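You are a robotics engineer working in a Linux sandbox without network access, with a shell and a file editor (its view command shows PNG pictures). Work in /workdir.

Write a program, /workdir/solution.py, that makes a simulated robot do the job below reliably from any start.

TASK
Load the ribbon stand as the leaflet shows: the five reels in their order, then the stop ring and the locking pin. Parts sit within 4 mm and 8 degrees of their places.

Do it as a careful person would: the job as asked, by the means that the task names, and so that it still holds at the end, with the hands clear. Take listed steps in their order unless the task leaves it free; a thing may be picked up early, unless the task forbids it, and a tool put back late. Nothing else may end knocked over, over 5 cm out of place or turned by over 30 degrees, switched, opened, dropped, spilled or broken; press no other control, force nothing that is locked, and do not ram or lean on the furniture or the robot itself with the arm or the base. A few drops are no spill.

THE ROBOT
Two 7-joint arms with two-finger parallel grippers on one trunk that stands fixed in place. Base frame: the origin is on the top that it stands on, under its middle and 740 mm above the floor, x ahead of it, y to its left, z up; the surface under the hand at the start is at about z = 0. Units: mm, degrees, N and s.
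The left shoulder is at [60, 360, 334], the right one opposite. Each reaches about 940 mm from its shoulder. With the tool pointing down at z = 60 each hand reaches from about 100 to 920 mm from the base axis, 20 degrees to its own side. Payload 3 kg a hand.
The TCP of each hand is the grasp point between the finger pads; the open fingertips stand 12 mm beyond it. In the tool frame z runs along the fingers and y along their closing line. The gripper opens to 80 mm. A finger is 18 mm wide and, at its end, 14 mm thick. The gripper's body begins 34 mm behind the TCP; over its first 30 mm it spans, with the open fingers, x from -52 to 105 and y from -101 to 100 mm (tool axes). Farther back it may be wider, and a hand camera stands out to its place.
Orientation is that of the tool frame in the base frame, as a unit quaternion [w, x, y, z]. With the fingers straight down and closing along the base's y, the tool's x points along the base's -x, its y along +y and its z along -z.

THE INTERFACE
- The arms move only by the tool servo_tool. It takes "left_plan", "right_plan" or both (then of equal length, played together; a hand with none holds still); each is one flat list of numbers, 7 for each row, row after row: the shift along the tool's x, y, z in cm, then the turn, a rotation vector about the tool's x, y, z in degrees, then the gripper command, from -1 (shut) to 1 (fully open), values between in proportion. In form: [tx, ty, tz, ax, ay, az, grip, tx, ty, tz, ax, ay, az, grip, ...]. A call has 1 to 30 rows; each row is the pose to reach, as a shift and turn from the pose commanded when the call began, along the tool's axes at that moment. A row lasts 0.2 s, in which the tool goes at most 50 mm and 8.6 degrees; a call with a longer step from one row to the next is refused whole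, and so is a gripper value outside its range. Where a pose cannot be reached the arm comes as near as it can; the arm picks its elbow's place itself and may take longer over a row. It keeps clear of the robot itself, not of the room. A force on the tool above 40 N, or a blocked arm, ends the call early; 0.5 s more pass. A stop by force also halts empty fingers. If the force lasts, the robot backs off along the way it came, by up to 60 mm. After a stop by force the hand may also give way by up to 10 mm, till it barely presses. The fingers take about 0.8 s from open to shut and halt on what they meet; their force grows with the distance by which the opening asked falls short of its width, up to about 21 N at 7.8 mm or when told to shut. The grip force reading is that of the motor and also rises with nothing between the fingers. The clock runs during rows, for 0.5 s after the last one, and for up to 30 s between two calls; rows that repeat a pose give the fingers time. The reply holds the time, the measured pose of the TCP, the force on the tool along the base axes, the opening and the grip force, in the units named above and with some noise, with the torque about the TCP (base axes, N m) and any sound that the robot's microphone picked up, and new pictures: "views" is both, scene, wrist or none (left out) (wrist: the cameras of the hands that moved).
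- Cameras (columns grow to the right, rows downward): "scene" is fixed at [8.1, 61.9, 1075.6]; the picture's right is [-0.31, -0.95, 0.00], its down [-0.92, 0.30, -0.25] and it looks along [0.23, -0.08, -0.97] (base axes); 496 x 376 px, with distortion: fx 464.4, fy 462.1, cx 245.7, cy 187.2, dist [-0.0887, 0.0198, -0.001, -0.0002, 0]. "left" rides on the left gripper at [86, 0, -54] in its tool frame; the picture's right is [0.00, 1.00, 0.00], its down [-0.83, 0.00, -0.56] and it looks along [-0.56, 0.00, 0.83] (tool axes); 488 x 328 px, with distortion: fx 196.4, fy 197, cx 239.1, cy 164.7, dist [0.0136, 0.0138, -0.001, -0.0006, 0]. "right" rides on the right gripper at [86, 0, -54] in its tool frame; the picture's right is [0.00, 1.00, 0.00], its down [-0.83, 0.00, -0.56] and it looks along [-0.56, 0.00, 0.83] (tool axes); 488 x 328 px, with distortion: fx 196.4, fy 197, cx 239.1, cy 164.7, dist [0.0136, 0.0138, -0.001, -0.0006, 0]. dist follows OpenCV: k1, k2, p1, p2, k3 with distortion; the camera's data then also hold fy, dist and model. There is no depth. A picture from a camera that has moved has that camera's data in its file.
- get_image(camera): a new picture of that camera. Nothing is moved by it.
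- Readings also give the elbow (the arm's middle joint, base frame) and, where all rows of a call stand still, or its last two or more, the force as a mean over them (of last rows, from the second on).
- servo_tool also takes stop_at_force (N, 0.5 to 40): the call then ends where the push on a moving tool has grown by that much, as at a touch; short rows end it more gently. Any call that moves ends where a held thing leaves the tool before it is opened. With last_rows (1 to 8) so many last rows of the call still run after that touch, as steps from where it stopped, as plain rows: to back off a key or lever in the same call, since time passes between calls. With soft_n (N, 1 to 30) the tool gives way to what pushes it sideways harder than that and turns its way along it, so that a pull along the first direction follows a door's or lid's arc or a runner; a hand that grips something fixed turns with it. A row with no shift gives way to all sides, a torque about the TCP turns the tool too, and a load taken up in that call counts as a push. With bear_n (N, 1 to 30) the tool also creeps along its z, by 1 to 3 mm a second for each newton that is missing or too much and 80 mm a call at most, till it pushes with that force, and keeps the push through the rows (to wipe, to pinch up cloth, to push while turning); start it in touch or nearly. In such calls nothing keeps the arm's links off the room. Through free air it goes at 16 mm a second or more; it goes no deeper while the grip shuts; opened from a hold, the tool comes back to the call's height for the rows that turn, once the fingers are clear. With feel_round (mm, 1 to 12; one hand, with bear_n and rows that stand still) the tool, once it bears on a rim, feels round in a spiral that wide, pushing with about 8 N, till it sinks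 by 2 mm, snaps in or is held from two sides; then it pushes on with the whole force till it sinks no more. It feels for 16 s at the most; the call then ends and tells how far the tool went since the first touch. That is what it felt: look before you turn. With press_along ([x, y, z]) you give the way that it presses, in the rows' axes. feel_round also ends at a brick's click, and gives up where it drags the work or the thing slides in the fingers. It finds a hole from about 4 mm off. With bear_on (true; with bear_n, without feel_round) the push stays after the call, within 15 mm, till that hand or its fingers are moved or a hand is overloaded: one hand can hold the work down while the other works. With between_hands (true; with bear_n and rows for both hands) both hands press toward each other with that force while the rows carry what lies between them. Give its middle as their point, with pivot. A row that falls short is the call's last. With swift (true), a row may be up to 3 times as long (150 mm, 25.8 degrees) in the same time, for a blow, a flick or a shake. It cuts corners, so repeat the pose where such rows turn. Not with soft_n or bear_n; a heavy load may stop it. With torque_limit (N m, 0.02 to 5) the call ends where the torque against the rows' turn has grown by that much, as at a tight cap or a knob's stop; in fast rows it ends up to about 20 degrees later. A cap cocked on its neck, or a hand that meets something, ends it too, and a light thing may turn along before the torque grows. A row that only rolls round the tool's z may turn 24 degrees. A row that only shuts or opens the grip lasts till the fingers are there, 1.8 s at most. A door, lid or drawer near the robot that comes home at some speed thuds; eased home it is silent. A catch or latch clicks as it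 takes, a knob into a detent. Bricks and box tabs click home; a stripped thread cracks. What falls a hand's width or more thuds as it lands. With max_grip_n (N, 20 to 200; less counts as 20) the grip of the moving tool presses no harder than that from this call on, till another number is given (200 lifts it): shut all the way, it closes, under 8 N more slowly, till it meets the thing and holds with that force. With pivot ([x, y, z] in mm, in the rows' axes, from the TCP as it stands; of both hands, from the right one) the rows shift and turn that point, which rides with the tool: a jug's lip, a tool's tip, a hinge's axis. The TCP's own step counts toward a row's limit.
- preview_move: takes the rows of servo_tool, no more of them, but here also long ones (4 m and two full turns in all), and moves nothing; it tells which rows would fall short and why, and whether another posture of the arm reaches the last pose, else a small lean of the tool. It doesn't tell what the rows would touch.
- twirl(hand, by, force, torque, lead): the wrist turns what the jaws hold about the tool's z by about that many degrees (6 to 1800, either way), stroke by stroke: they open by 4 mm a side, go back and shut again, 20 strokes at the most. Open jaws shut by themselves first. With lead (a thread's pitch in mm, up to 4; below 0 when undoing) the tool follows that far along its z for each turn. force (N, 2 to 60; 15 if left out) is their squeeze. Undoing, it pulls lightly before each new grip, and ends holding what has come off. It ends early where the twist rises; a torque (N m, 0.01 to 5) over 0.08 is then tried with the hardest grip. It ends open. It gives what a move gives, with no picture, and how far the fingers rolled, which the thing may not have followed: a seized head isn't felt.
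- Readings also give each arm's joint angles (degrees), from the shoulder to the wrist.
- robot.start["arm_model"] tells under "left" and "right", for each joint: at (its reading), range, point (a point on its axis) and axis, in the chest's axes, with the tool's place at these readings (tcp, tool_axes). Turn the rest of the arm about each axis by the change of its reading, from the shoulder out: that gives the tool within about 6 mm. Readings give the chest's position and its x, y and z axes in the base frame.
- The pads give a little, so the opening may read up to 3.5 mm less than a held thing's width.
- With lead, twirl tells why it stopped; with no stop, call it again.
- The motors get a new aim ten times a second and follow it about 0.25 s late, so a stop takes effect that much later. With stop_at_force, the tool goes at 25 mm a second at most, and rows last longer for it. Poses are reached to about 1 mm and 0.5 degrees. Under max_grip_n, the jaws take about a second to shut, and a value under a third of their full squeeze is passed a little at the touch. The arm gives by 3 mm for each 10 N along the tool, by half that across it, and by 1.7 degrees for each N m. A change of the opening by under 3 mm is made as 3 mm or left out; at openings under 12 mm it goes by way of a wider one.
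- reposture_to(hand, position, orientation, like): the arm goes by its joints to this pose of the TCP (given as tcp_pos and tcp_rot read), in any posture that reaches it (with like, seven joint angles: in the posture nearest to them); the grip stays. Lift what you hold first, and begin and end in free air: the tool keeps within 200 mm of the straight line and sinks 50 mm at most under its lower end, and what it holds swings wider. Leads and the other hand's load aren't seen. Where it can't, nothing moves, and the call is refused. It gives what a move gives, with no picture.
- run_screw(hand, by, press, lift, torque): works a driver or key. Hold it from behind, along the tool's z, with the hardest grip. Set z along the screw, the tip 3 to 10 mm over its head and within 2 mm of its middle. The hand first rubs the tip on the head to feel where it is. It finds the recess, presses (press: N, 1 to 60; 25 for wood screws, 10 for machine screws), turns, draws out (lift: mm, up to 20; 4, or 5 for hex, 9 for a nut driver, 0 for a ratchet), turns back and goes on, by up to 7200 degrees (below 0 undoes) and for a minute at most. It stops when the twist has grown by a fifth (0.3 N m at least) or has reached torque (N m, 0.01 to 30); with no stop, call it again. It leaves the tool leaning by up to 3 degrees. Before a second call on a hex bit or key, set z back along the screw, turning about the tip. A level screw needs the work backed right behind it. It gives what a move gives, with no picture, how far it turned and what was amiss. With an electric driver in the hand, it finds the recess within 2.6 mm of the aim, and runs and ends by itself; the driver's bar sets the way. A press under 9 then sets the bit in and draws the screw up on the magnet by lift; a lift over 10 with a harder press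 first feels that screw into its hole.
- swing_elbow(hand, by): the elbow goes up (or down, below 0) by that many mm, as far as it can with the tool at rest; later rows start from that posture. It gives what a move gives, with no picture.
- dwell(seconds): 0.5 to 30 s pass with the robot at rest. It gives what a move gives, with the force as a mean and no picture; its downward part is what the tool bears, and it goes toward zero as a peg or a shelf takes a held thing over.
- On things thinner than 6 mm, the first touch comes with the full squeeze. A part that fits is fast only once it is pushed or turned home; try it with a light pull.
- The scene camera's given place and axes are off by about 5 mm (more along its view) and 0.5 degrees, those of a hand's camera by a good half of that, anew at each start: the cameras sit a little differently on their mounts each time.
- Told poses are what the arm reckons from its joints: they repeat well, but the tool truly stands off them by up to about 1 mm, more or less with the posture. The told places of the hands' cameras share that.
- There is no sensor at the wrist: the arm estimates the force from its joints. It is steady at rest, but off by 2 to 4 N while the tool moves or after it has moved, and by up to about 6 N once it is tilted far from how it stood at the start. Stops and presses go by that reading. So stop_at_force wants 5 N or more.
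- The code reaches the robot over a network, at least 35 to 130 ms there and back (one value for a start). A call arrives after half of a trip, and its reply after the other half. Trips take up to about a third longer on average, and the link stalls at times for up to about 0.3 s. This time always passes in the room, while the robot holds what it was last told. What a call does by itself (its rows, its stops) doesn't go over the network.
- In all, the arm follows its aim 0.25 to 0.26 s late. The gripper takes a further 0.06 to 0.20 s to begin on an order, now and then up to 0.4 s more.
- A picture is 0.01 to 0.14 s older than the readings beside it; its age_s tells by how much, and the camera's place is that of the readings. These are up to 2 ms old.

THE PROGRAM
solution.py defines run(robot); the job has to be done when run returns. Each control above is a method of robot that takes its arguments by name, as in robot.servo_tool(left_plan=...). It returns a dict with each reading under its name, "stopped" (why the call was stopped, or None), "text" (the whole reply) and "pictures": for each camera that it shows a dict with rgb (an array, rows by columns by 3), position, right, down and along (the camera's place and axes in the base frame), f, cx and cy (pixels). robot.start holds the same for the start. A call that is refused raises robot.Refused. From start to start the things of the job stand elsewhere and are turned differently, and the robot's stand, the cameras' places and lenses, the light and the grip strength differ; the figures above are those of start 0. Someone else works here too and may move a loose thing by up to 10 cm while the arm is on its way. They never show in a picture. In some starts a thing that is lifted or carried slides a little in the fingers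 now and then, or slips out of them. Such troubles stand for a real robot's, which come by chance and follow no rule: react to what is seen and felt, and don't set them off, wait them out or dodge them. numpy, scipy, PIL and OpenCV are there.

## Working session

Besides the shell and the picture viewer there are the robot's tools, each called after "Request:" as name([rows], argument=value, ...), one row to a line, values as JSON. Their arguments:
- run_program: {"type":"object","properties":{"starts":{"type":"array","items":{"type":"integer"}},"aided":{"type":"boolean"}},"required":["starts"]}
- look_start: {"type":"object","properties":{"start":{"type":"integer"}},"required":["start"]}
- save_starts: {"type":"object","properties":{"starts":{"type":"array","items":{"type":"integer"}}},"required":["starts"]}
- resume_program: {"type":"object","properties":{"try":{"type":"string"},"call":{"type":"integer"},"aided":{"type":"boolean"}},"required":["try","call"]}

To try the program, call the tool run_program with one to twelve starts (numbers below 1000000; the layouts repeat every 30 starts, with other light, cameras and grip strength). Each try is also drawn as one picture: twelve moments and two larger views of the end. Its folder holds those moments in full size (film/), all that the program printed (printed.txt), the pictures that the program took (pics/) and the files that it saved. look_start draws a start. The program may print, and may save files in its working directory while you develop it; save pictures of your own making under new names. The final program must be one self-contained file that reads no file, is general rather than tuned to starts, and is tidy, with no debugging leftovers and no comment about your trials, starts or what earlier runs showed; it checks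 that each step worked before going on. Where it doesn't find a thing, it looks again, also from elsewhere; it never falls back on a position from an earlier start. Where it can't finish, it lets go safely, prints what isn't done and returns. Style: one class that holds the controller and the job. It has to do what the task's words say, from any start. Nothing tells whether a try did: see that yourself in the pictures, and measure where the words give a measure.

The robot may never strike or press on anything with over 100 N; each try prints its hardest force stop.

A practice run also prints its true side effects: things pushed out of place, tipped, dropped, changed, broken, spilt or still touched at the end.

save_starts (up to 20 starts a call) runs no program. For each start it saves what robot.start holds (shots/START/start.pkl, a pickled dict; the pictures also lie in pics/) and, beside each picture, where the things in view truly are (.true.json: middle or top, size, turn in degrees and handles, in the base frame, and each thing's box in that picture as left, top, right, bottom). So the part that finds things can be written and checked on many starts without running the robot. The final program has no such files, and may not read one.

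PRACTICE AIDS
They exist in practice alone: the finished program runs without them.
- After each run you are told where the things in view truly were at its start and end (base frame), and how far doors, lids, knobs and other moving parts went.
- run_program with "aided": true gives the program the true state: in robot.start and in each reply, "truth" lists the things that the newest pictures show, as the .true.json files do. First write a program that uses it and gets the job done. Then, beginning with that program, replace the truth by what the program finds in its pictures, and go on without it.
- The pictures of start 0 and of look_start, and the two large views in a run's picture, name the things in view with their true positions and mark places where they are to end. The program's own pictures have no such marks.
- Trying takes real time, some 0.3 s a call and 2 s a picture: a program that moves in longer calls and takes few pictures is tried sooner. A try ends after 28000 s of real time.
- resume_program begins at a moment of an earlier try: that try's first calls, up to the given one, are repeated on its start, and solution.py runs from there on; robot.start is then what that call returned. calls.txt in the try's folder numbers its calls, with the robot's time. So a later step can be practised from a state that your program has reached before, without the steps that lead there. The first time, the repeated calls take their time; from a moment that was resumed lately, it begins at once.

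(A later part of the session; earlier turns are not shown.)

```bash
cd /workdir && cat src/c_vision.py src/d_arm.py
```

```text
# ---------------------------------------------------------------- pictures

def finger_solids(opening):
    inner = opening / 2
    finger = [box((-10, inner - 0.5, -14), (10, inner + 16, 13)), box((-12, inner, -40), (12, inner + 28, -12)),
              box((-17, inner - 1, -60), (17, inner + 42, -27))]
    return finger + placed(turn("z", 180), finger)


def told_eye(picture):
    eye = shift(*picture["position"])
    eye[:3, :3] = Rotation.from_matrix(np.transpose([picture[k] for k in ("right", "down", "along")])).as_matrix()
    return eye


def ramp(value, low, high, soft):
    return np.clip(np.minimum(value - low, high - value) / soft + 0.5, 0, 1)


def likeness(image):
    """For each colour a map of how well each pixel has it, from 0 to 1."""
    hue, saturation, brightness = np.moveaxis(cv2.cvtColor(image, cv2.COLOR_RGB2HSV), -1, 0)
    saturation = saturation * brightness / (brightness + 10)
    maps = np.zeros((UNSEEN,) + hue.shape, np.float32)
    for colour, (middle, play, pale, deep, dark, light) in SHADES.items():
        off = (hue - middle + 180) % 360 - 180
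        maps[colour] = (ramp(off, -play, play, play / 2) * ramp(brightness, dark, light, 30)
                        * ramp(saturation, pale, deep, 0.03 + 0.25 * saturation))
    return maps


def make_view(picture, camera, opening):
    tool = told_eye(picture) @ inv(camera.told)
    image = cv2.GaussianBlur(picture["rgb"].astype(np.float32), (0, 0), 0.6) * camera.gains
    return Record(picture=picture, tool=tool, eye=tool @ camera.place, fingers=placed(tool, finger_solids(opening)),
                  dist=picture["dist"], focal=np.array([picture["f"], picture["fy"]]),
                  centre=np.array([picture["cx"], picture["cy"]]), image=image, maps=likeness(image))


def pixels(view, points):
    """Where points, given in the camera's frame, show in the picture."""
    x, y = np.moveaxis(points[..., :2] / np.maximum(points[..., 2:], 1), -1, 0)
    k1, k2, p1, p2 = view.dist[:4]
    square = np.minimum(x * x + y * y, 4)
    swell = 1 + square * (k1 + k2 * square)
    return view.centre + view.focal * np.stack([x * swell + 2 * p1 * x * y + p2 * (square + 2 * x * x),
                                                y * swell + 2 * p2 * x * y + p1 * (square + 2 * y * y)], -1)


def inside(view, spots, border=0):
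    return np.all((spots >= border) & (spots <= np.array(view.image.shape[1::-1]) - 1 - border), -1)


def rays_through(view, spots):
    """The rays through pixels, in the base frame, each one unit deep along the camera's axis."""
    lens = np.array([[view.focal[0], 0, view.centre[0]], [0, view.focal[1], view.centre[1]], [0, 0, 1]])
    flat = cv2.undistortPoints(spots.reshape(-1, 1, 2).astype(float), lens, np.array(view.dist)).reshape(spots.shape)
    return np.concatenate([flat, np.ones_like(flat[..., :1])], -1) @ view.eye[:3, :3].T


def depth_map(view, solids):
    """How deep in the picture the first of the solids stands at each pixel."""
    height, width = view.image.shape[:2]
    rays = rays_through(view, np.dstack(np.meshgrid(np.arange(1.5, width, 4), np.arange(1.5, height, 4))))
    return first_hit(solids, view.eye[:3, 3], rays).repeat(4, 0).repeat(4, 1)[:height, :width]


def sample(view, maps, layers, points):
    """The maps' values where points, given in the camera's frame, show; and whether they are in the picture."""
    spots = pixels(view, points)
    shown = inside(view, spots) & (points[..., 2] > 15)
    columns, rows = np.moveaxis(np.where(shown[..., None], spots + 0.5, 0).astype(int), -1, 0)
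    return [values[layers, rows, columns] if values.ndim == 3 else values[rows, columns] for values in maps], shown


def evidence(view, item):
    """For each colour a map of how each pixel speaks for (1) or against (-1) a thing's face of that colour."""
    maps = view.maps - view.maps[TABLE]
    if item.colour <= BROWN:
        maps[:BRASS] = 1.6 * view.maps[:BRASS] - 0.6
        maps[WHITE] = -(view.maps[item.colour] + view.maps[TABLE]) / 3
    return maps


def agreement(item, poses, sights, count=300):
    """For each pose: the pixels that agree with the model less those that don't, and all that it shows in."""
    spots = item.spots[:count]
    normals = item.areas[spots] / norm(item.areas[spots], axis=1, keepdims=True)
    agree, area = np.zeros((2, len(poses)))
    for view, maps, depths in sights:
        to_camera = inv(view.eye) @ poses
        points = carry(to_camera, item.centres[spots])
        (votes, depth), shown = sample(view, (maps, depths), item.colours[spots], points)
        facing = np.maximum(0, -np.sum(normals @ to_camera[:, :3, :3].swapaxes(1, 2) * points, -1))
        cover = facing / np.maximum(points[..., 2], 15) ** 3 * (shown & (points[..., 2] < depth + 2))
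        cover *= view.focal[0] ** 2 * item.surface / count
        agree += np.sum(cover * votes, 1)
        area += np.sum(cover, 1)
    return agree, area


def borne_out(item, pose, sights):
    (agree,), (area,) = agreement(item, pose[None], sights)
    return agree > 0.12 * area + 30


def climb(seeds, worth, spread, rounds, chance):
    """Improve the best of the seed poses by ever smaller random steps; returns the best pose reached."""
    poses, worths = seeds, worth(seeds, 80)
    for keep, size in zip(np.geomspace(24, 1, rounds).round().astype(int), np.geomspace(1, 0.07, rounds)):
        poses = poses[np.argsort(-worths)[:keep]]
        steps = chance.normal(size=(len(poses), max(16, 200 // len(poses)), 6)) * spread * size
        steps[:, 0] = 0
        trials = poses[:, None] @ nudge(steps)
        values = worth(trials.reshape(-1, 4, 4), 120 if size > 0.3 else 300).reshape(steps.shape[:2])
        poses, worths = trials[np.arange(len(poses)), values.argmax(1)], values.max(1)
    return poses[worths.argmax()]


def seeds_in(item, sights, heights, chance):
    """Level poses, headed at random, that put a thing about where pixels of its colour are."""
    points = []
    for view, maps, depths in sights:
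        rows, columns = np.nonzero((maps[item.colour] > 0.3) & (depths > 0))
        if len(rows):
            chosen = chance.integers(len(rows), size=1600 // len(sights))
            rays = rays_through(view, np.c_[columns[chosen], rows[chosen]])
            reach = (chance.uniform(*heights, len(rays)) - view.eye[2, 3]) / np.minimum(rays[:, 2], -0.01)
            points.append(view.eye[:3, 3] + rays * reach[:, None])
    points = np.concatenate(points or [np.zeros((0, 3))])
    points[:, :2] += chance.normal(0, 0.25 * item.radius if item.is_part else 0, (len(points), 2))
    return nudge(np.c_[points, np.zeros((len(points), 2)), chance.uniform(-180, 180, len(points))])


def outline(item, pose, view, others):
    """The model's visible contours: points, pixels, normals, lengths, and the colour that lies behind each normal.

    A normal is one pixel or half a millimetre long, whichever is more.
    """
    eye = view.eye[:3, 3]
    to_camera = inv(view.eye) @ pose
    front = np.sum(item.areas * (inv(to_camera)[:3, 3] - item.centres), 1)[item.sides] > 0
    colours = item.colours[item.sides]
    chosen = np.flatnonzero((front[:, 0] != front[:, 1]) | (front.all(1) & (colours[:, 0] != colours[:, 1])))
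    faces = item.sides[chosen, np.where(front, colours, 99)[chosen].argmin(1)]
    points = item.edges[chosen].mean(1)
    ends = pixels(view, carry(to_camera, item.edges[chosen]))
    spots, normals = ends.mean(1), (ends[:, 1] - ends[:, 0])[:, ::-1] * [-1, 1]
    normals[np.sum(normals * (pixels(view, carry(to_camera, item.centres[faces])) - spots), 1) > 0] *= -1
    length = norm(normals, axis=1)
    rays = carry(pose, points) - eye
    depth = carry(to_camera, points)[:, 2]
    shown = inside(view, spots, 5) & (depth > 15) & (length > 0.2)
    shown &= first_hit(placed(pose, item.solids), eye, rays, 0.4) > 1
    shown &= first_hit(view.fingers + others, eye, rays) > 1 - 1 / norm(rays, axis=1)
    length = length[shown] / np.maximum(1, 0.5 * view.focal[0] / depth[shown])
    return points[shown], spots[shown], normals[shown] / length[:, None], length, item.colours[faces[shown]]


def nearest_edges(view, spots, normals, colours, reach):
    """How far along its normal the likeliest edge lies from each spot, and how sharp that edge is."""
    steps = np.arange(-reach - 1.5, reach + 1.51, 0.25)
    lines = spots[:, None] + normals[:, None] * steps[:, None]
    sideways = normals[:, None, ::-1] * [1, -1]
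    profile = np.mean([cv2.remap(view.image, (lines + sideways * k).astype(np.float32), None, cv2.INTER_CUBIC,
                                 borderMode=cv2.BORDER_REPLICATE) for k in (-1, 0, 1)], 0)
    slope = norm(profile[:, 4:] - profile[:, :-4], axis=2)
    middle, steps = slope[:, 2:-2], steps[4:-4]
    peaks = middle * (middle >= slope[:, 1:-3]) * (middle >= slope[:, 3:-1])
    columns, rows = np.moveaxis(np.clip(lines + 0.5, 0, np.array(view.image.shape[1::-1]) - 1).astype(int), -1, 0)
    own = view.maps[np.minimum(colours, BRASS)[:, None], rows, columns] * (colours[:, None] <= BRASS)
    fading = np.maximum(0, own[:, :-8] - own[:, 8:])
    best = (peaks * (0.1 + fading) * np.exp(-0.5 * (steps / reach) ** 2)).argmax(1)
    rows = np.arange(len(best))
    before, at, after = (slope[rows, best + k] for k in (0, 2, 4))
    between = np.clip((before - after) / np.minimum(before - 2 * at + after, -1e-6), -2, 2)
    return steps[best] + between / 4, peaks[rows, best]


def fit_edges(item, pose, views, others, play, reaches):
    """Draw the model's contours onto the pictures' edges: the pose, and the share of them that lie on one."""
    state, spread, share = np.zeros(6), np.maximum(play, 0.001), 0.0
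    for reach in reaches:
        found = []
        for view in views:
            points, spots, normals, length, colours = outline(item, pose @ nudge(state), view, others)
            if len(points):
                off, sharp = nearest_edges(view, spots, normals, colours, reach)
                weight = np.minimum(sharp / 30, 1) * (sharp > 6) * np.minimum(length / 3, 1)
                scales = normals / np.sum(normals ** 2, 1, keepdims=True)
                found.append((view, points, spots + normals * off[:, None], scales, weight))
        if not found:
            return pose, 0.0
        weights = np.concatenate([f[4] for f in found])
        for _ in range(3):
            poses = pose @ nudge(state + np.vstack([np.zeros(6), 1e-3 * np.eye(6)]))
            misses = np.hstack([np.sum((pixels(view, carry(inv(view.eye) @ poses, points)) - seen) * scales, -1)
                                for view, points, seen, scales, _ in found])
            miss, slopes = misses[0], (misses[1:] - misses[0]) / 1e-3
            trust = slopes * weights / (1 + (miss / (reach / 4)) ** 2) / 0.5 ** 2
            state -= np.linalg.solve(trust @ slopes.T + np.diag(spread ** -2), trust @ miss + state / spread ** 2)
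        share = np.mean((np.abs(miss) < 0.8) & (weights > 0))
    return pose @ nudge(state), share


def settled(part, pose, floor):
    """The nearest pose in which a part lies or stands straight on its floor, and the play that is left to it."""
    standing = abs(pose[2, 0]) > 0.7
    pose = shift(*pose[:3, 3]) @ turn("z", heading(pose)) @ turn("y", -90 * np.sign(pose[2, 0]) * standing)
    lowest = carry(pose, part.centres)[:, 2].min()
    return shift(z=np.clip(lowest, 0, floor) - lowest) @ pose, (2, 2, 2, 0, 0.3, 0.3 if standing else 6)


def calibrate(camera, views, opening):
    """Find how a camera sits on its mount, and its colour cast, from the fingers in its pictures."""
    views = [Record(**{**vars(view), "eye": camera.place, "fingers": []}) for view in views]
    fits = [fit_edges(finger_pads(opening), shift(*start), views, [], (9, 9, 9, 0.3, 0.3, 0.3), (6, 4, 3, 2, 1.5, 1.2))
            for start in itertools.product((0, -4, 4), repeat=3)]
    pose, share = max(fits, key=lambda fit: fit[1])
    camera.place = inv(pose) @ camera.place
    flanks = np.array([(9, side * (opening / 2 + y), z) for side in (1, -1) for y, z in ((12, 4), (12.5, 0), (13, -3), (17, -15))])
    columns, rows = pixels(views[0], carry(inv(camera.place), flanks)).round().astype(int).T
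    grey = np.median([view.image[rows, columns] for view in views], (0, 1))
    camera.gains = camera.gains * grey.mean() / grey
    return share


def ground_map(views, colour, points):
    """How well each point has a colour, in the view that shows it best."""
    found = [sample(view, [view.maps[colour]], None, carry(inv(view.eye), points)) for view in views]
    return np.max([values * shown for (values,), shown in found], 0)


def table_ends(views):
    """How far the table top reaches: to the right, to the left and ahead."""
    ahead, across = np.arange(100, 1000, 10.0), np.arange(-1000, 1001, 10.0)
    top = ground_map(views, TABLE, np.dstack(np.meshgrid(ahead, across, [0.0], indexing="ij")))
    top = cv2.medianBlur(top.astype(np.float32), 3) > 0.5
    columns, rows = across[top[:40].mean(0) > 0.5], ahead[top.mean(1) > 0.15]
    if not len(columns) or not len(rows):
        raise RuntimeError("the table top was not seen")
    return columns.min(), columns.max(), rows.max()


def reel_order(views, pose):
    """The reels' colours from the post outward, as the leaflet's picture from above has them."""
    colours = np.array([colour for colour, _ in REELS.values()])
    upward, across = np.arange(12.0, 76), np.arange(-20.0, -175, -1)
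    points = carry(pose @ SHEET, np.dstack(np.meshgrid(upward, across, [0.0], indexing="ij")))
    heights = np.array([[np.convolve(ground_map([view], colour, points).sum(0), np.ones(11) / 11, "same")
                         for colour in colours] for view in views])
    best = heights[heights.max(2).min(1).argmax()]
    if best.max(1).min() < 19:
        raise RuntimeError("the leaflet could not be read")
    return colours[np.argsort(best.argmax(1))].tolist()


# ---------------------------------------------------------------- the arms

DOWN = turn("x", 180)       # a tool that points down, with its camera on the side of +x
UPRIGHT = turn("y", -90)
PARKED = np.array([0, -45, 0, 100, 0, 125, 0], float)
MAST = [box((-110, -30, 0), (82, 30, 110))] + placed(UPRIGHT, [drum(0, 45, 54)])
MAST += placed(shift(z=100) @ turn("y", -12), [box((-30, -18, 0), (12, 18, 1000))])
BULK = np.array([(0, y, -72, 38) for y in range(-68, 69, 34)]       # balls round the gripper's body,
                + [(-42, 0, -55, 17), (-40, 0, -80, 20)]            # the box on its back,
                + [(88, 0, -63, 26), (55, 0, -78, 26)]              # its camera,
                + [(-16, -66, -120, 28), (16, -66, -120, 28)]       # the handle above it,
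                + [(0, 88, -100, 22), (0, 60, -112, 20)])           # and its cable


def hand_balls(opening):
    """Balls (x, y, z, radius) that cover the gripper, in the tool's frame."""
    balls = [(x, side * (opening / 2 + share * thick), z, 0)
             for z, thick in ((12, 14), (2, 14), (-8, 16), (-20, 21), (-32, 26))
             for x in (-9, 0, 9) for share in (0, 0.5, 1) for side in (-1, 1)]
    balls += [(x, y, -45, 15) for x in (-20, 0, 20) for y in np.linspace(-90, 90, 11)]
    return np.vstack([balls, BULK])


def part_balls(part, frame):
    return np.c_[carry(frame, part.centres[part.spots[:120]]), np.zeros(120)]


def make_arm(model, chest):
    """Joint twists from the arm's model, and balls that cover its links."""
    axes = np.array(model["axis"]) @ chest[:3, :3].T
    axes /= norm(axes, axis=1, keepdims=True)
    points = carry(chest, np.array(model["point"]))
    tool = shift(*model["tcp"])
    tool[:3, :3] = Rotation.from_matrix(np.transpose(model["tool_axes"])).as_matrix()
    tool = chest @ tool
    twists = np.zeros((7, 4, 4))
    twists[:, :3, :3] = np.cross(np.eye(3), axes[:, None])
    twists[:, :3, 3] = np.cross(points, axes)
    shoulder, elbow, wrist = points[1], points[3], points[5]
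    forearm = axes[4] * np.sign(axes[4] @ (wrist - elbow))
    balls = [(0, shoulder - [0, 0, k], 50) for k in (110, 220)] + [(0, shoulder + axes[1] * k, 68) for k in (-62, 62)]
    balls += [(1, shoulder + (points[2] - shoulder) * k, 72) for k in (0.45, 0.8)]
    balls += [(2, elbow + axes[3] * k, 70) for k in (-55, 0, 55)]
    balls += [(4, wrist - forearm * back + axes[5] * out, radius) for back, out, radius in
              ((370, 0, 72), (290, 0, 72), (220, 10, 70), (150, 55, 58), (75, 78, 56), (0, 78, 62), (0, 0, 64))]
    balls += [(5, tool[:3, 3] - tool[:3, 2] * back, 58) for back in (145, 200, 240)]
    links, centres, radii = map(np.array, zip(*balls))
    column = placed(shift(*shoulder[:2]) @ UPRIGHT, [drum(0, 70, 74), drum(70, shoulder[2] + 70, 61)])
    foot = placed(shift(*shoulder[:2]), [box((-160, -100, 0), (20, 100, 140))])
    limits = np.array(model["range"]).T
    limits[0, 3] = 30       # here the elbow is all but straight
    return Record(zero=np.array(model["at"]), limits=limits, axes=axes, points=points, tool=tool,
                  twists=twists, links=links, centres=centres, radii=radii, base=column + foot)


def link_frames(arm, joints):
    angles = np.radians(joints - arm.zero)[..., None, None]
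    frames = np.eye(4) + np.sin(angles) * arm.twists + (1 - np.cos(angles)) * (arm.twists @ arm.twists)
    for k in range(1, 7):
        frames[..., k, :, :] = frames[..., k - 1, :, :] @ frames[..., k, :, :]
    return frames


def tool_at(arm, joints):
    return link_frames(arm, joints)[..., 6, :, :] @ arm.tool


def follow(arm, joints, goal, rounds):
    """Postures led to a tool pose by the least joint motion, and whether each got there."""
    for _ in range(rounds + 1):
        frames = link_frames(arm, joints)
        tool = frames[:, 6] @ arm.tool
        step = step_between(tool, goal).reshape(-1, 2, 3) * [[1 / 300], [np.pi / 180]]
        error = (step @ tool[:, :3, :3].swapaxes(1, 2)).reshape(-1, 6)
        size = norm(error, axis=1)
        axes = (frames[..., :3, :3] @ arm.axes[..., None])[..., 0]
        points = (frames[..., :3, :3] @ arm.points[..., None])[..., 0] + frames[..., :3, 3]
        effect = np.concatenate([np.cross(axes, tool[:, None, :3, 3] - points) / 300, axes], -1)
        push = np.linalg.solve(effect.swapaxes(1, 2) @ effect + 2e-3 * np.eye(6), error[..., None])
        change = np.degrees(effect @ push)[..., 0] / np.maximum(1, size / 0.5)[:, None]
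        joints = np.clip(joints + change, *arm.limits)
    return joints, size < 2e-3


def postures_along(arm, poses):
    """Joint tracks (track, step, joint) that run through the tool poses well inside the limits."""
    side = np.sign(arm.axes[0, 2])
    aim = side * np.degrees(np.arctan2(*(poses[0][:3, 3] - arm.points[0])[1::-1]))
    seeds = np.array([(aim + swing, lean, twist, 130, 0, 50, roll) for swing, twist in
                      ((0, 0), (-35, 35), (35, -35), (35, 35), (-35, -35), (-70, 70), (70, -70))
                      for lean in (-30, 25) for roll in (-160, -45, 70)], float)
    joints, there = follow(arm, seeds, poses[0], 16)
    joints = joints[there]
    track = joints[np.unique(np.round(joints / 12), axis=0, return_index=True)[1], None]
    for start, end in zip(poses[:1] + poses, poses):
        step = step_between(start, end)
        count = int(max(norm(step[:3]) / 35, norm(step[3:]) / 8)) + 1
        for k in range(1, count + 1):
            if not len(track):
                return track
            joints, there = follow(arm, track[:, -1], start @ nudge(step * k / count), 2)
            inside = np.all((joints > arm.limits[0] + 5) & (joints < arm.limits[1] - 5), 1)
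            track = np.concatenate([track, joints[:, None]], 1)[there & inside]
    return track


def find_way(start, goal, clear, limits, chance):
    """Postures from start to goal with clear lines between them; a tree of such ways is grown from either end."""
    trees = [[start]], [[goal]]
    for attempt in range(1200):
        tree, other = trees[attempt % 2], trees[1 - attempt % 2]
        if attempt:
            aim = chance.dirichlet([1, 1, 0.5]) @ [start, goal, PARKED] + chance.normal(0, 10 + attempt ** 0.5, 7)
            way = min(tree, key=lambda way: norm(aim - way[-1]))
            joints = np.clip(way[-1] + (aim - way[-1]) * min(1, 35 / norm(aim - way[-1])), limits[0] + 6, limits[1] - 6)
            if not clear(way[-1], joints):
                continue
            tree.append(way + [joints])
        rest = min(other, key=lambda rest: norm(rest[-1] - tree[-1][-1]))
        if clear(tree[-1][-1], rest[-1]):
            way = (tree[-1] + rest[::-1])[::-1 if attempt % 2 else 1]
            for k in range(len(way) - 2, 0, -1):
                if clear(way[k - 1], way[k + 1]):
                    del way[k]
            return way[1:]
    return None


def arm_balls(arm, joints, extra):
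    """Centres and radii of the links' balls, followed by extra balls that ride with the tool."""
    frames = link_frames(arm, joints)
    links = frames[..., arm.links, :, :]
    centres = (links[..., :3, :3] @ arm.centres[..., None])[..., 0] + links[..., :3, 3]
    riding = carry(frames[..., 6, :, :] @ arm.tool, extra[:, :3])
    return np.concatenate([centres, riding], -2), np.r_[arm.radii, extra[:, 3]]


def strain(arm, track):
    """How awkward each joint track is: near a limit, or with the elbow swung out."""
    room = np.minimum(track - arm.limits[0], arm.limits[1] - track).min((1, 2))
    return np.maximum(0, 20 - room) / 6 + (np.abs(track[..., 2]) + np.abs(track[..., 4])).max(1) / 90
```

```bash
cd /workdir && cat src/e_job.py
```

```text
# ---------------------------------------------------------------- the controller and the job

HANDS = ("left", "right")
HOVER = 175.0                           # height of the tool on its way, clear of the loaded stand
RESTS = [np.eye(4), turn("y", 90)]      # a part rests with its axis level or upright
LIFT = shift(z=18)                      # how a part is first raised, before the hand draws back with it
TOUCH = 6.0                             # force that ends a careful move
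FORK, ASTRIDE = 22.0, 13.0              # openings with which the fingers straddle the rod, and the top of a part
LOOSELY, SNUGLY = 36.0, 20.0            # openings with which they stand round the pin's head, and set it upright
ARM_GAP, MAST_GAP = 70, 15              # room that an arm leaves to the other arm and to the camera's mast
SWING_GAPS = (28, 12)                   # room that it leaves to all things while it swings; the first if it can

# How far a fit may shift a thing along its x, y and z, and turn it about them.
LOOSE, FURNITURE = (2, 2, 2, 0, 6, 6), (6, 6, 1, 0.2, 0.2, 3)
HELD, SLIDING, LEANING = (2, 0.3, 2, 0, 3, 1), (4, 0.7, 0.7, 0, 1.4, 1.4), (2, 3, 0.4, 0, 1.5, 6)

# Where the pin's tip feels for its hole: along and across the camera's line of sight.
POKES = [(0, 0), (1.4, 0), (-1.4, 0), (2.8, 0), (-2.8, 0), (0.7, 1.1), (0.7, -1.1), (-0.7, 1.1), (-0.7, -1.1)]

# Places (x, y, heading) from which the hands look over the table; each survey takes the next set.
VIEWPOINTS = [{"right": ((345, -400, 0), (345, -130, 0)), "left": ((345, 380, 0), (345, 130, 0))},
              {"right": ((430, -500, 40), (400, -60, -25)), "left": ((400, 400, -40), (400, 40, 25))},
              {"right": ((260, -560, -60), (300, -220, 60)), "left": ((330, 330, 50), (300, 200, -60))}]


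class Loader:
    def __init__(self, robot):
        self.robot = robot
        self.reading = robot.start
        self.troubles = (RuntimeError, ValueError, robot.Refused)
        chest = shift(*robot.start["chest position"])
        chest[:3, :3] = np.transpose(robot.start["chest axes"])
        self.arms = {hand: make_arm(robot.start["arm_model"][hand], chest) for hand in HANDS}
        self.cameras = {}
        for self.hand in HANDS:
            told = inv(self.tool()) @ told_eye(robot.start["pictures"][self.hand])
            self.cameras[self.hand] = Record(told=told, place=told, gains=np.ones(3, np.float32))
        self.chance = np.random.default_rng(0)
        self.openings = {hand: 80.0 for hand in HANDS}
        self.hand = None            # the hand that is away from its parking place
        self.load = None            # the part that it holds, with its frame in the tool
        self.way_out = None         # a pose that it has to go back through before it may rise
        self.overview = []          # the views of the last survey of the table
        self.viewpoints = itertools.cycle(VIEWPOINTS)
        self.stale = True           # whether the table has to be surveyed before anything else
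        self.setbacks = 0           # how often something went wrong with the part at hand
        self.rightings = 0          # how often the pin had to be set upright in its hole
        self.stand, self.leaflet, self.boards = ribbon_stand(), leaflet(), [parts_board(), parts_board()]
        self.pin = locking_pin()
        self.parts = [reel(name) for name in REELS] + [stop_ring(), self.pin]
        self.fixed = [box((-2000, -2000, -200), (2000, 2000, 0))] + MAST + self.arms["left"].base + self.arms["right"].base
        self.bounds = [box((100, -900, 0), (900, 900, 300))]    # unknown ground, until it has been looked at

    # ------------------------------------------------------------ moving

    def tool(self):
        w, x, y, z = self.reading[self.hand + "_tcp_rot"]
        frame = shift(*self.reading[self.hand + "_tcp_pos"])
        frame[:3, :3] = Rotation.from_quat([x, y, z, w]).as_matrix()
        return frame

    def joints(self, hand):
        return np.array(self.reading[hand + "_joint angles"])

    def width(self):
        return self.reading[self.hand + "_gripper_width"]

    def command(self, control, **arguments):
        """Run a control; returns why it stopped early, if it did."""
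        self.reading = control(**arguments)
        if self.load and self.width() < self.load.width - 4:
            lost, self.load, self.stale = self.load, None, True
            lost.part.pose = None
            self.set_fingers(lost.width + 3)
            raise RuntimeError(f"the {lost.part.name} slipped out of the fingers")
        return self.reading["stopped"]

    def servo(self, steps, **options):
        grip = self.openings[self.hand] / 40 - 1
        plan = [float(value) for step in steps for value in (*step[:3] / 10, *step[3:], grip)]
        return self.command(self.robot.servo_tool, **{self.hand + "_plan": plan}, **options)

    def glide(self, goal, touch=None, stride=5.0):
        """Go straight toward the goal; returns whether something stopped the tool."""
        step = step_between(self.tool(), goal)
        if norm(step[3:]) > 25:
            raise RuntimeError("the hand would have to turn too far this near to things")
        count = min(30, int(max(norm(step[:3]) / (stride if touch else 25), norm(step[3:]) / 6)) + 1)
        options = {"stop_at_force": touch} if touch else {}
        return bool(self.servo([step * k / count for k in range(1, count + 1)], **options))

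    def move(self, goal, touch=None):
        """Go straight to the goal, and make up what is missing."""
        for _ in range(3):
            if self.glide(goal, touch):
                raise RuntimeError("the hand met something on its way")
            if np.abs(step_between(self.tool(), goal)).max() < 1.8:
                return
        raise RuntimeError("the hand fell short of its goal")

    def set_fingers(self, opening):
        self.openings[self.hand] = min(80.0, opening)
        self.servo([np.zeros(6)] * 2)

    def withdraw(self):
        """Draw the hand back the way that it came in, and up."""
        if self.way_out is not None:
            self.move(self.way_out)
        self.way_out = None
        if self.tool()[2, 3] < HOVER - 5:
            self.move(raised(self.tool(), HOVER))

    def solids(self, *ignored):
        things = [self.stand, self.leaflet] + self.boards + self.parts
        ignored += (self.load.part,) if self.load else ()
        return [solid for item in things if item.pose is not None and not any(item is other for other in ignored)
                for solid in placed(item.pose, item.solids)]

    def room(self, *ignored):
        """All that the arms have to keep clear of."""
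        berth = [] if self.leaflet.pose is None else placed(self.leaflet.pose, BERTH)
        return self.fixed + self.bounds + self.solids(*ignored) + berth

    def riding(self):
        """The balls that cover the working hand and its load."""
        balls = hand_balls(self.width())
        return np.vstack([balls, part_balls(self.load.part, self.load.frame)]) if self.load else balls

    def clearance(self, hand, joints, balls, solids):
        """At each posture, the least gaps that an arm has to spare: to the other arm, and to the solids."""
        other = HANDS[hand == "left"]
        resting = self.joints(other) if hand == self.hand else PARKED
        around, girths = arm_balls(self.arms[other], resting, BULK)
        centres, radii = arm_balls(self.arms[hand], joints, balls)
        between = (norm(centres[..., None, :] - around, axis=-1) - girths).min(-1) - ARM_GAP - radii
        far = centres[..., 6:, :]
        gaps = np.minimum(distance(solids, far), distance(MAST, far) - MAST_GAP) - radii[6:]
        return np.stack([between.min(-1), gaps.min(-1)], -1)

    def posture_for(self, hand, poses):
        """The easiest clear posture from which the tool can be led through the poses: (cost, joints)."""
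        arm = self.arms[hand]
        tracks = postures_along(arm, poses)
        if len(tracks):
            between, gaps = self.clearance(hand, tracks, BULK * [1, 1, 1, 0.5], self.room()).min(1).T
            now = self.joints(hand) if hand == self.hand else PARKED
            costs = strain(arm, tracks) + np.abs(tracks[:, 0] - now).max(1) / 400
            costs += np.maximum(0, 15 - gaps) / 10 + np.maximum(0, 10 - between) / 4 + 8 * (between < 0)
            costs += (self.setbacks / 3 if hand == self.hand else 0.3) + self.chance.uniform(0, self.setbacks / 2)
            costs[(gaps < 0) | (between < -ARM_GAP / 2)] = np.inf
            if costs.min() < np.inf:
                return costs.min(), tracks[costs.argmin(), 0]
        return np.inf, None

    def route(self, goal):
        """Postures that lead to the goal when the joints turn evenly from one to the next."""
        arm, start = self.arms[self.hand], self.joints(self.hand)
        balls, solids = self.riding(), self.room()
        ends = np.array([start, goal])
        spare = self.clearance(self.hand, ends, balls, solids) - 1
        lowest = min(HOVER, *tool_at(arm, ends)[:, 2, 3]) - 15

        def clear(first, last):
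            line = np.linspace(first, last, int(np.abs(last - first).max() / 4) + 2)
            margins = np.minimum([0, gap], (spare + np.abs(line[:, None] - ends).max(2)[..., None] / 3).min(1))
            return tool_at(arm, line)[:, 2, 3].min() > lowest and np.all(self.clearance(self.hand, line, balls, solids) > margins)

        for gap in SWING_GAPS:
            way = find_way(start, goal, clear, arm.limits, self.chance)
            if way:
                return way
        raise RuntimeError("there is no clear way for the arm")

    def swing(self, joints, splits=2):
        """Turn the working arm's joints to a posture; a refused move is tried again in halves."""
        tool = tool_at(self.arms[self.hand], joints)
        x, y, z, w = Rotation.from_matrix(tool[:3, :3]).as_quat()
        try:
            if self.command(self.robot.reposture_to, hand=self.hand, position=tool[:3, 3].tolist(),
                            orientation=[w, x, y, z], like=joints.tolist()):
                raise RuntimeError("the arm met something on its way")
        except self.robot.Refused:
            if not splits:
                raise
            for half in ((self.joints(self.hand) + joints) / 2, joints):
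                self.swing(half, splits - 1)

    def travel(self, hand, goal):
        """Bring an arm to a posture through free air, with the other one parked."""
        if self.hand not in (hand, None):
            self.travel(self.hand, PARKED)
        self.hand = hand
        for target in self.route(goal):
            start = self.joints(hand)
            count = int(np.ceil(np.max((np.abs(target - start) - 1) / [50, 50, 50, 50, 70, 70, 330])))
            for joints in np.linspace(start, target, count + 1)[1:]:
                self.swing(joints)

    # ------------------------------------------------------------ choosing grips

    def seat(self, part):
        """A part's place on the stand, with x along the way that it goes in."""
        if part is self.pin:
            return self.stand.pose @ shift(CROSS_HOLE, 0, ROD_HEIGHT + ROD_RADIUS + PIN_SHOULDER + 0.5) @ turn("y", 90)
        before = sum(other.width for other in itertools.takewhile(lambda other: other is not part, self.parts))
        return self.stand.pose @ shift(POST_FACE + before + part.width / 2, 0, ROD_HEIGHT) @ turn("z", 180)

    def depth(self, part):
        """How far a part travels from its first touch of the rod to its place."""
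        if part is self.pin:
            return PIN_TIP - PIN_SHOULDER
        return ROD_TIP - (inv(self.stand.pose) @ self.seat(part))[0, 3] + part.width / 2

    def shortfall(self, part, pose):
        """How far a part at this pose still has to go to its place."""
        return -(inv(self.seat(part)) @ pose)[0, 3]

    @staticmethod
    def swept(poses, balls, solids):
        """The least gap between the solids and balls that ride through the poses."""
        frames = [poses[0][None]]
        for start, end in zip(poses, poses[1:]):
            step = step_between(start, end)
            frames.append(start @ nudge(np.linspace(step, 0 * step, int(norm(step[:3]) / 15) + 1, endpoint=False)))
        return (distance(solids, carry(np.concatenate(frames), balls[:, :3])) - balls[:, 3]).min()

    @staticmethod
    def approach(tool):
        near = tool @ shift(z=-55 if tool[2, 2] < -0.55 else -90)
        return [raised(near, max(HOVER, near[2, 3] + 30)), near, tool]

    def grips(self, part):
        """Ways to hold a part so that it can go onto the stand; the upright ones cost least."""
        pin = part is self.pin
        pitches = (90, 75, 60, 50, 45, 40, 35, 30) if pin else (0, 12, 25, 35, 45)
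        ways = (0,) if pin else (0, 180)
        grips = []
        for face, side, pitch, roll in itertools.product(ways, ways, pitches, range(0, 360, 12)):
            frame = levelled(part.pose @ turn("z", face)) @ turn("x", roll)
            grip = shift(-3 * pin) @ turn("y", -pitch) @ DOWN @ turn("z", side)
            lean = np.degrees(np.arccos(np.clip(-(frame @ grip)[2, 2], -1, 1)))
            aslant = np.degrees(np.arcsin(min(1, abs(frame[2, 1]))))
            if lean < 53:
                cost = (lean / 30) ** 2 + (abs(90 * pin - pitch) / 30) ** 2 + aslant / 12 + side / 120
                grips.append(Record(cost=cost, key=(pitch, side), frame=frame, tool=frame @ grip, span=2 * part.radius))
        return grips

    def make_room(self, part, tool, span, margin=2.0):
        """The opening, and the tool raised a little if need be, with which the fingers fit round a part."""
        solids, most = self.room(part), (9.5 if part is self.pin else 12.5) - margin / 2
        for slack in (16, 10, 6):
            balls = hand_balls(span + slack)
            rise = max(0, margin + 0.1 - np.min(carry(tool, balls[:, :3])[:, 2] - balls[:, 3]))     # off the table
            while rise < most:
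                higher = shift(z=rise) @ tool
                lack = margin - self.swept(self.approach(higher), balls, solids)
                if lack < 0:
                    return span + slack, higher
                rise += (int(2 * lack) + 1) / 2
        return None, None

    def plan_pick(self, part, grips, sequel, later):
        """The best hand and grip.

        sequel(hand, grip, held) is the cost of what is then done with the part; later keeps it for each kind of grip.
        """
        best = Record(cost=np.inf)
        for grip in sorted(grips, key=lambda grip: grip.cost):
            if grip.cost + max(1, min(later.get(grip.key, [0]))) >= best.cost:
                continue
            opening, tool = self.make_room(part, grip.tool, grip.span)
            if tool is None:
                continue
            held = inv(tool) @ grip.frame
            if self.swept([LIFT @ pose for pose in self.approach(tool)], part_balls(part, held), self.room(part)) < -1:
                continue
            if grip.key not in later:
                later[grip.key] = [sequel(hand, grip, held) for hand in HANDS]
            for hand, cost in zip(HANDS, np.add(later[grip.key], grip.cost + (grip.span + 16 - opening) / 8)):
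                if 1.15 * cost < best.cost:
                    extra, joints = self.posture_for(hand, self.approach(tool) + [raised(tool, HOVER)])
                    if cost + extra < best.cost:
                        best = Record(cost=cost + extra, hand=hand, joints=joints, grip=grip, opening=opening)
        return best

    def tool_for(self, part, grip, short):
        """The tool's pose when a part, with the tool at grip in its frame, is that far short of its place."""
        return self.seat(part) @ shift(-short) @ grip

    def plan_way_in(self, hands, part, grips, opening, start, end):
        """The best hand and grip, given as (cost, tool in the part's frame), to lead a part along its way in."""
        best = Record(cost=np.inf)
        solids, balls = self.room(part), hand_balls(opening)
        for cost, grip in sorted(grips, key=lambda pair: pair[0]):
            if cost + 0.5 > best.cost:
                break
            first, last = self.tool_for(part, grip, start), self.tool_for(part, grip, end)
            out = last @ shift(z=-part.radius - 15)
            poses = [raised(first, max(HOVER, first[2, 3] + 40)), first, last, out, raised(out, HOVER)]
            for hand in hands if self.swept(poses, balls, solids) > 0.5 else ():
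                extra, joints = self.posture_for(hand, poses)
                if cost + extra < best.cost:
                    best = Record(cost=cost + extra, hand=hand, joints=joints, grip=grip, end=end)
        return best

    def plan_mount(self, hand, part, held):
        """The best way to put the held pin into its hole, or to hang another part on the rod's end."""
        if abs(held[1, 0]) > 0.3:
            return Record(cost=np.inf)
        if part is self.pin:
            rolls, end = [(abs(np.sin(np.radians(roll))), roll) for roll in range(0, 360, 15)], 0
        else:
            rolls, end = [(abs(roll) / 15, roll) for roll in range(-45, 46, 15)], self.depth(part) - part.width - 8
        grips = [(cost, turn("x", roll) @ inv(held)) for cost, roll in rolls]
        return self.plan_way_in([hand], part, grips, 2 * part.radius + 7, self.depth(part) + 15, end)

    def plan_push(self, part):
        """The best way to bring the fingertips against the back of a part that is on the rod."""
        if part is self.pin:
            tips = [(3 * abs(np.sin(np.radians(roll))), turn("x", roll) @ turn("y", -90) @ DOWN @ shift(z=-12))
                    for roll in range(0, 360, 45)]      # its lean shows best from along the rod
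        else:
            hidden = 2 * (part.radius < self.parts[0].radius)       # from the post's side, behind the reels
            tips = [(abs(roll) / 15 + abs(pitch - 12) / 20 + hidden * (side == 0),
                     turn("x", roll) @ turn("y", -pitch) @ DOWN @ shift(-9, 0, -10) @ turn("z", side))
                    for roll in (0, 15, -15, 30, -30) for pitch in (12, 0, 25, 40) for side in (0, 180)]
        grips = [(cost, shift(-part.width / 2) @ tool) for cost, tool in tips]
        return self.plan_way_in(HANDS, part, grips, FORK * (part is not self.pin), self.shortfall(part, part.pose) + 8, 0)

    def plan_righting(self):
        """The best way to bring the open fingers down beside the pin's head, closing across the rod."""
        grips = [(abs(pitch) / 20, shift(-4) @ turn("x", roll) @ turn("y", pitch - 90) @ DOWN)
                 for roll in (0, 180) for pitch in (0, 15, -15, 30, -30)]
        return self.plan_way_in(HANDS, self.pin, grips, LOOSELY, 26, 0)

    def plan_fetch(self, part, later):
        return self.plan_pick(part, self.grips(part), lambda hand, _, held: self.plan_mount(hand, part, held).cost, later)

    def rough_grips(self, part):
        """Ways to take a part from above, good enough to move it to a better spot."""
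        lying = abs(part.pose[2, 0]) < 0.7
        frame = levelled(part.pose @ turn("z", 180 * (part is not self.pin and part.pose[2, 0] > 0)))
        points = carry(part.pose, part.centres)
        yaws = np.arange(0, 360, 90 if lying and part is not self.pin else 10)
        grips = []
        for yaw, pitch, aside in itertools.product(yaws, range(-65, 66, 5), (0, 3, -3, 6, -6)):
            tool = shift(*frame[:3, 3]) @ turn("z", heading(frame) + yaw) @ shift(aside) @ turn("y", pitch) @ DOWN
            x, y, _ = carry(inv(tool), points).T
            between = y[np.abs(x) < 11]
            if np.ptp(between) > np.ptp(y[np.abs(x) < 5]) + 3:
                continue
            aslant, endwise = np.abs(np.sin(np.radians([2 * yaw, yaw]))) * lying
            cost = abs(pitch) / 15 + abs(aside) / 4 + 4 * aslant + (6 if part is self.pin else 1) * endwise
            _, beside, above = (tool[:3, 0] / 100 - tool[:3, 2]) @ frame[:3, :3]
            rolled = frame @ turn("x", np.degrees(np.arctan2(-beside, above)))      # with its z toward the hand
            grips.append(Record(cost=cost, key=tuple(np.round(6 * frame[:3, 0] @ tool[:3, :3])), frame=rolled,
                                span=np.ptp(between), tool=tool @ shift(y=(between.min() + between.max()) / 2)))
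        return grips

    def openness(self, part, points):
        """For points on the table: how far the nearest thing is, and how much room a hand has there in all."""
        room, headroom = (distance(self.room(part)[1:], points * [1, 1, 0] + [0, 0, height]) for height in (8, 148))
        return room, np.minimum(room, 80) + np.minimum(headroom, 170) / 2

    def rests(self, part):
        """The attitudes in which a part can be put down."""
        return RESTS[:1] if part is self.pin else RESTS

    def free_spots(self, part, attitude):
        """Resting poses on the open table in this attitude, the roomiest and most central first."""
        ground = np.array([(x, y, 0.0) for x in range(200, 600, 20) for y in range(-600, 601, 20)])
        room, worth = self.openness(part, ground)
        spots = []
        for k in np.argsort(norm(ground - [400, 0, 0], axis=1) / 10 - worth):
            if room[k] > part.radius + 25 and all(norm(ground[k] - other) > 70 for other in spots):
                spots.append(ground[k])
        rest = shift(z=-carry(attitude, part.centres)[:, 2].min()) @ attitude
        return [shift(*spot[:2]) @ turn("z", yaw + 45 * k) @ rest for k, spot in enumerate(spots[:14]) for yaw in (0, 90, 180, 270)]

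    def plan_set_down(self, hand, part, held, spots):
        """The best of the spots, given as (cost, pose), for a hand to put a held part down on.

        Where the hand needs the room, the part is let go a little aslant and rights itself.
        """
        best = Record(cost=np.inf)
        attitudes = [(roll, 0) for roll in (0, 30, -30, 60, -60)] + [(0, 8), (0, -8)]
        for (cost, spot), (roll, slant) in itertools.product(spots, attitudes):
            low = spot @ turn("y", slant) @ turn("x", roll) @ inv(held)
            cost += (np.degrees(np.arccos(np.clip(-low[2, 2], -1, 1))) / 30) ** 2 + abs(slant) / 4
            if cost + 0.5 < best.cost and low[2, 2] < -0.35:
                tool = self.make_room(part, low, np.ptp(carry(held, part.centres)[:, 1]))[1]
                if tool is not None:
                    extra, joints = self.posture_for(hand, [raised(tool, HOVER), tool])
                    extra += (tool - low)[2, 3] / 4
                    if cost + extra < best.cost:
                        best = Record(cost=cost + extra, joints=joints, tool=tool)
        return best

    def good_spots(self, part):
        """Free spots, as (cost, pose), from which the part could be taken to the stand, or at least has more room."""
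        now, found = part.pose, []
        for attitude in self.rests(part):
            spots, later = self.free_spots(part, attitude), {}
            rated = ((self.plan_fetch(part, later).cost, part.pose) for part.pose in spots)
            found += itertools.islice((spot for spot in rated if spot[0] < np.inf), 8)
            here, *there = self.openness(part, np.array([now] + spots)[:, :3, 3])[1]
            found += [(12, spot) for spot, room in zip(spots, there) if room > max(here + 15, max(there) - 10)][:12]
        part.pose = now
        return sorted(found, key=lambda spot: spot[0])

    def plan_shift(self, part, spots):
        """The best way to take a part so that it can be put down on one of the spots."""
        return self.plan_pick(part, self.rough_grips(part) + self.grips(part),
                              lambda hand, _, held: self.plan_set_down(hand, part, held, spots).cost - spots[0][0], {})

    def pulls(self, part):
        """Shifts that bring a part to more open ground, as (gain, heading, shift)."""
        solids, balls, start = self.room(part)[1:], part_balls(part, np.eye(4)), shift(z=2) @ part.pose
        gap, before = min(0, self.swept([start], balls, solids)), self.openness(part, start[:3, 3])[1]
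        rolls = abs(start[2, 0]) < 0.7      # then it follows only straight across or along its axis, and not far
        turns, lengths = (range(0, 360, 90), (40,)) if rolls else (range(0, 360, 15), (40, 65, 90))
        for way, length in itertools.product(heading(start) + np.array(turns), lengths):
            pull = shift(*turn("z", way)[:3, 0] * length)
            gain = self.openness(part, (pull @ start)[:3, 3])[1] - before - length / 8
            if gain > 0 and self.swept([start, pull @ start], balls, solids) > gap - 1:
                yield gain, way, pull

    @staticmethod
    def tips_over(part, yaw, pitch):
        """The tool's pose with the fingertips just above a part's top."""
        aside = part.radius / 2 * np.sin(np.radians(pitch))
        tool = shift(*part.pose[:3, 3]) @ turn("z", yaw) @ shift(aside) @ turn("y", pitch) @ DOWN @ shift(z=-12)
        rises = np.arange(50.0)
        tips = carry(tool, hand_balls(ASTRIDE)[:18, :3]) + rises[:, None, None] * [0, 0, 1]
        touching = distance(placed(part.pose, part.solids), tips).min(1) < 2
        return shift(z=np.max(rises * touching) + 1.5) @ tool

    def plan_drag(self, part):
        """The best way to draw a hemmed-in part out with the fingertips on its top, or astride the pin's head."""
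        if part is self.pin:
            yaws, pitches = (90, 270) if abs(part.pose[2, 0]) < 0.4 else (), (0, 15, -15, 30, -30)
        else:
            yaws, pitches = (0, 90, 180, 270), range(-60, 61, 15)
        solids, balls, grips = self.room(part), hand_balls(ASTRIDE), []
        for (gain, way, pull), yaw, pitch in itertools.product(self.pulls(part), yaws, pitches):
            tool = self.tips_over(part, way + yaw, pitch)
            low = shift(z=-4) @ tool
            if self.swept([low, pull @ low, pull @ self.approach(low)[1]], balls, solids) > 1:
                grips.append(Record(cost=max(3, 8 - gain / 15) + abs(pitch) / 15, key=(way, yaw, pitch, gain),
                                    frame=part.pose, tool=tool, span=ASTRIDE - 16, pull=pull))
        return self.plan_pick(part, grips, lambda hand, grip, _: self.posture_for(hand, [grip.pull @ grip.tool])[0], {})
```

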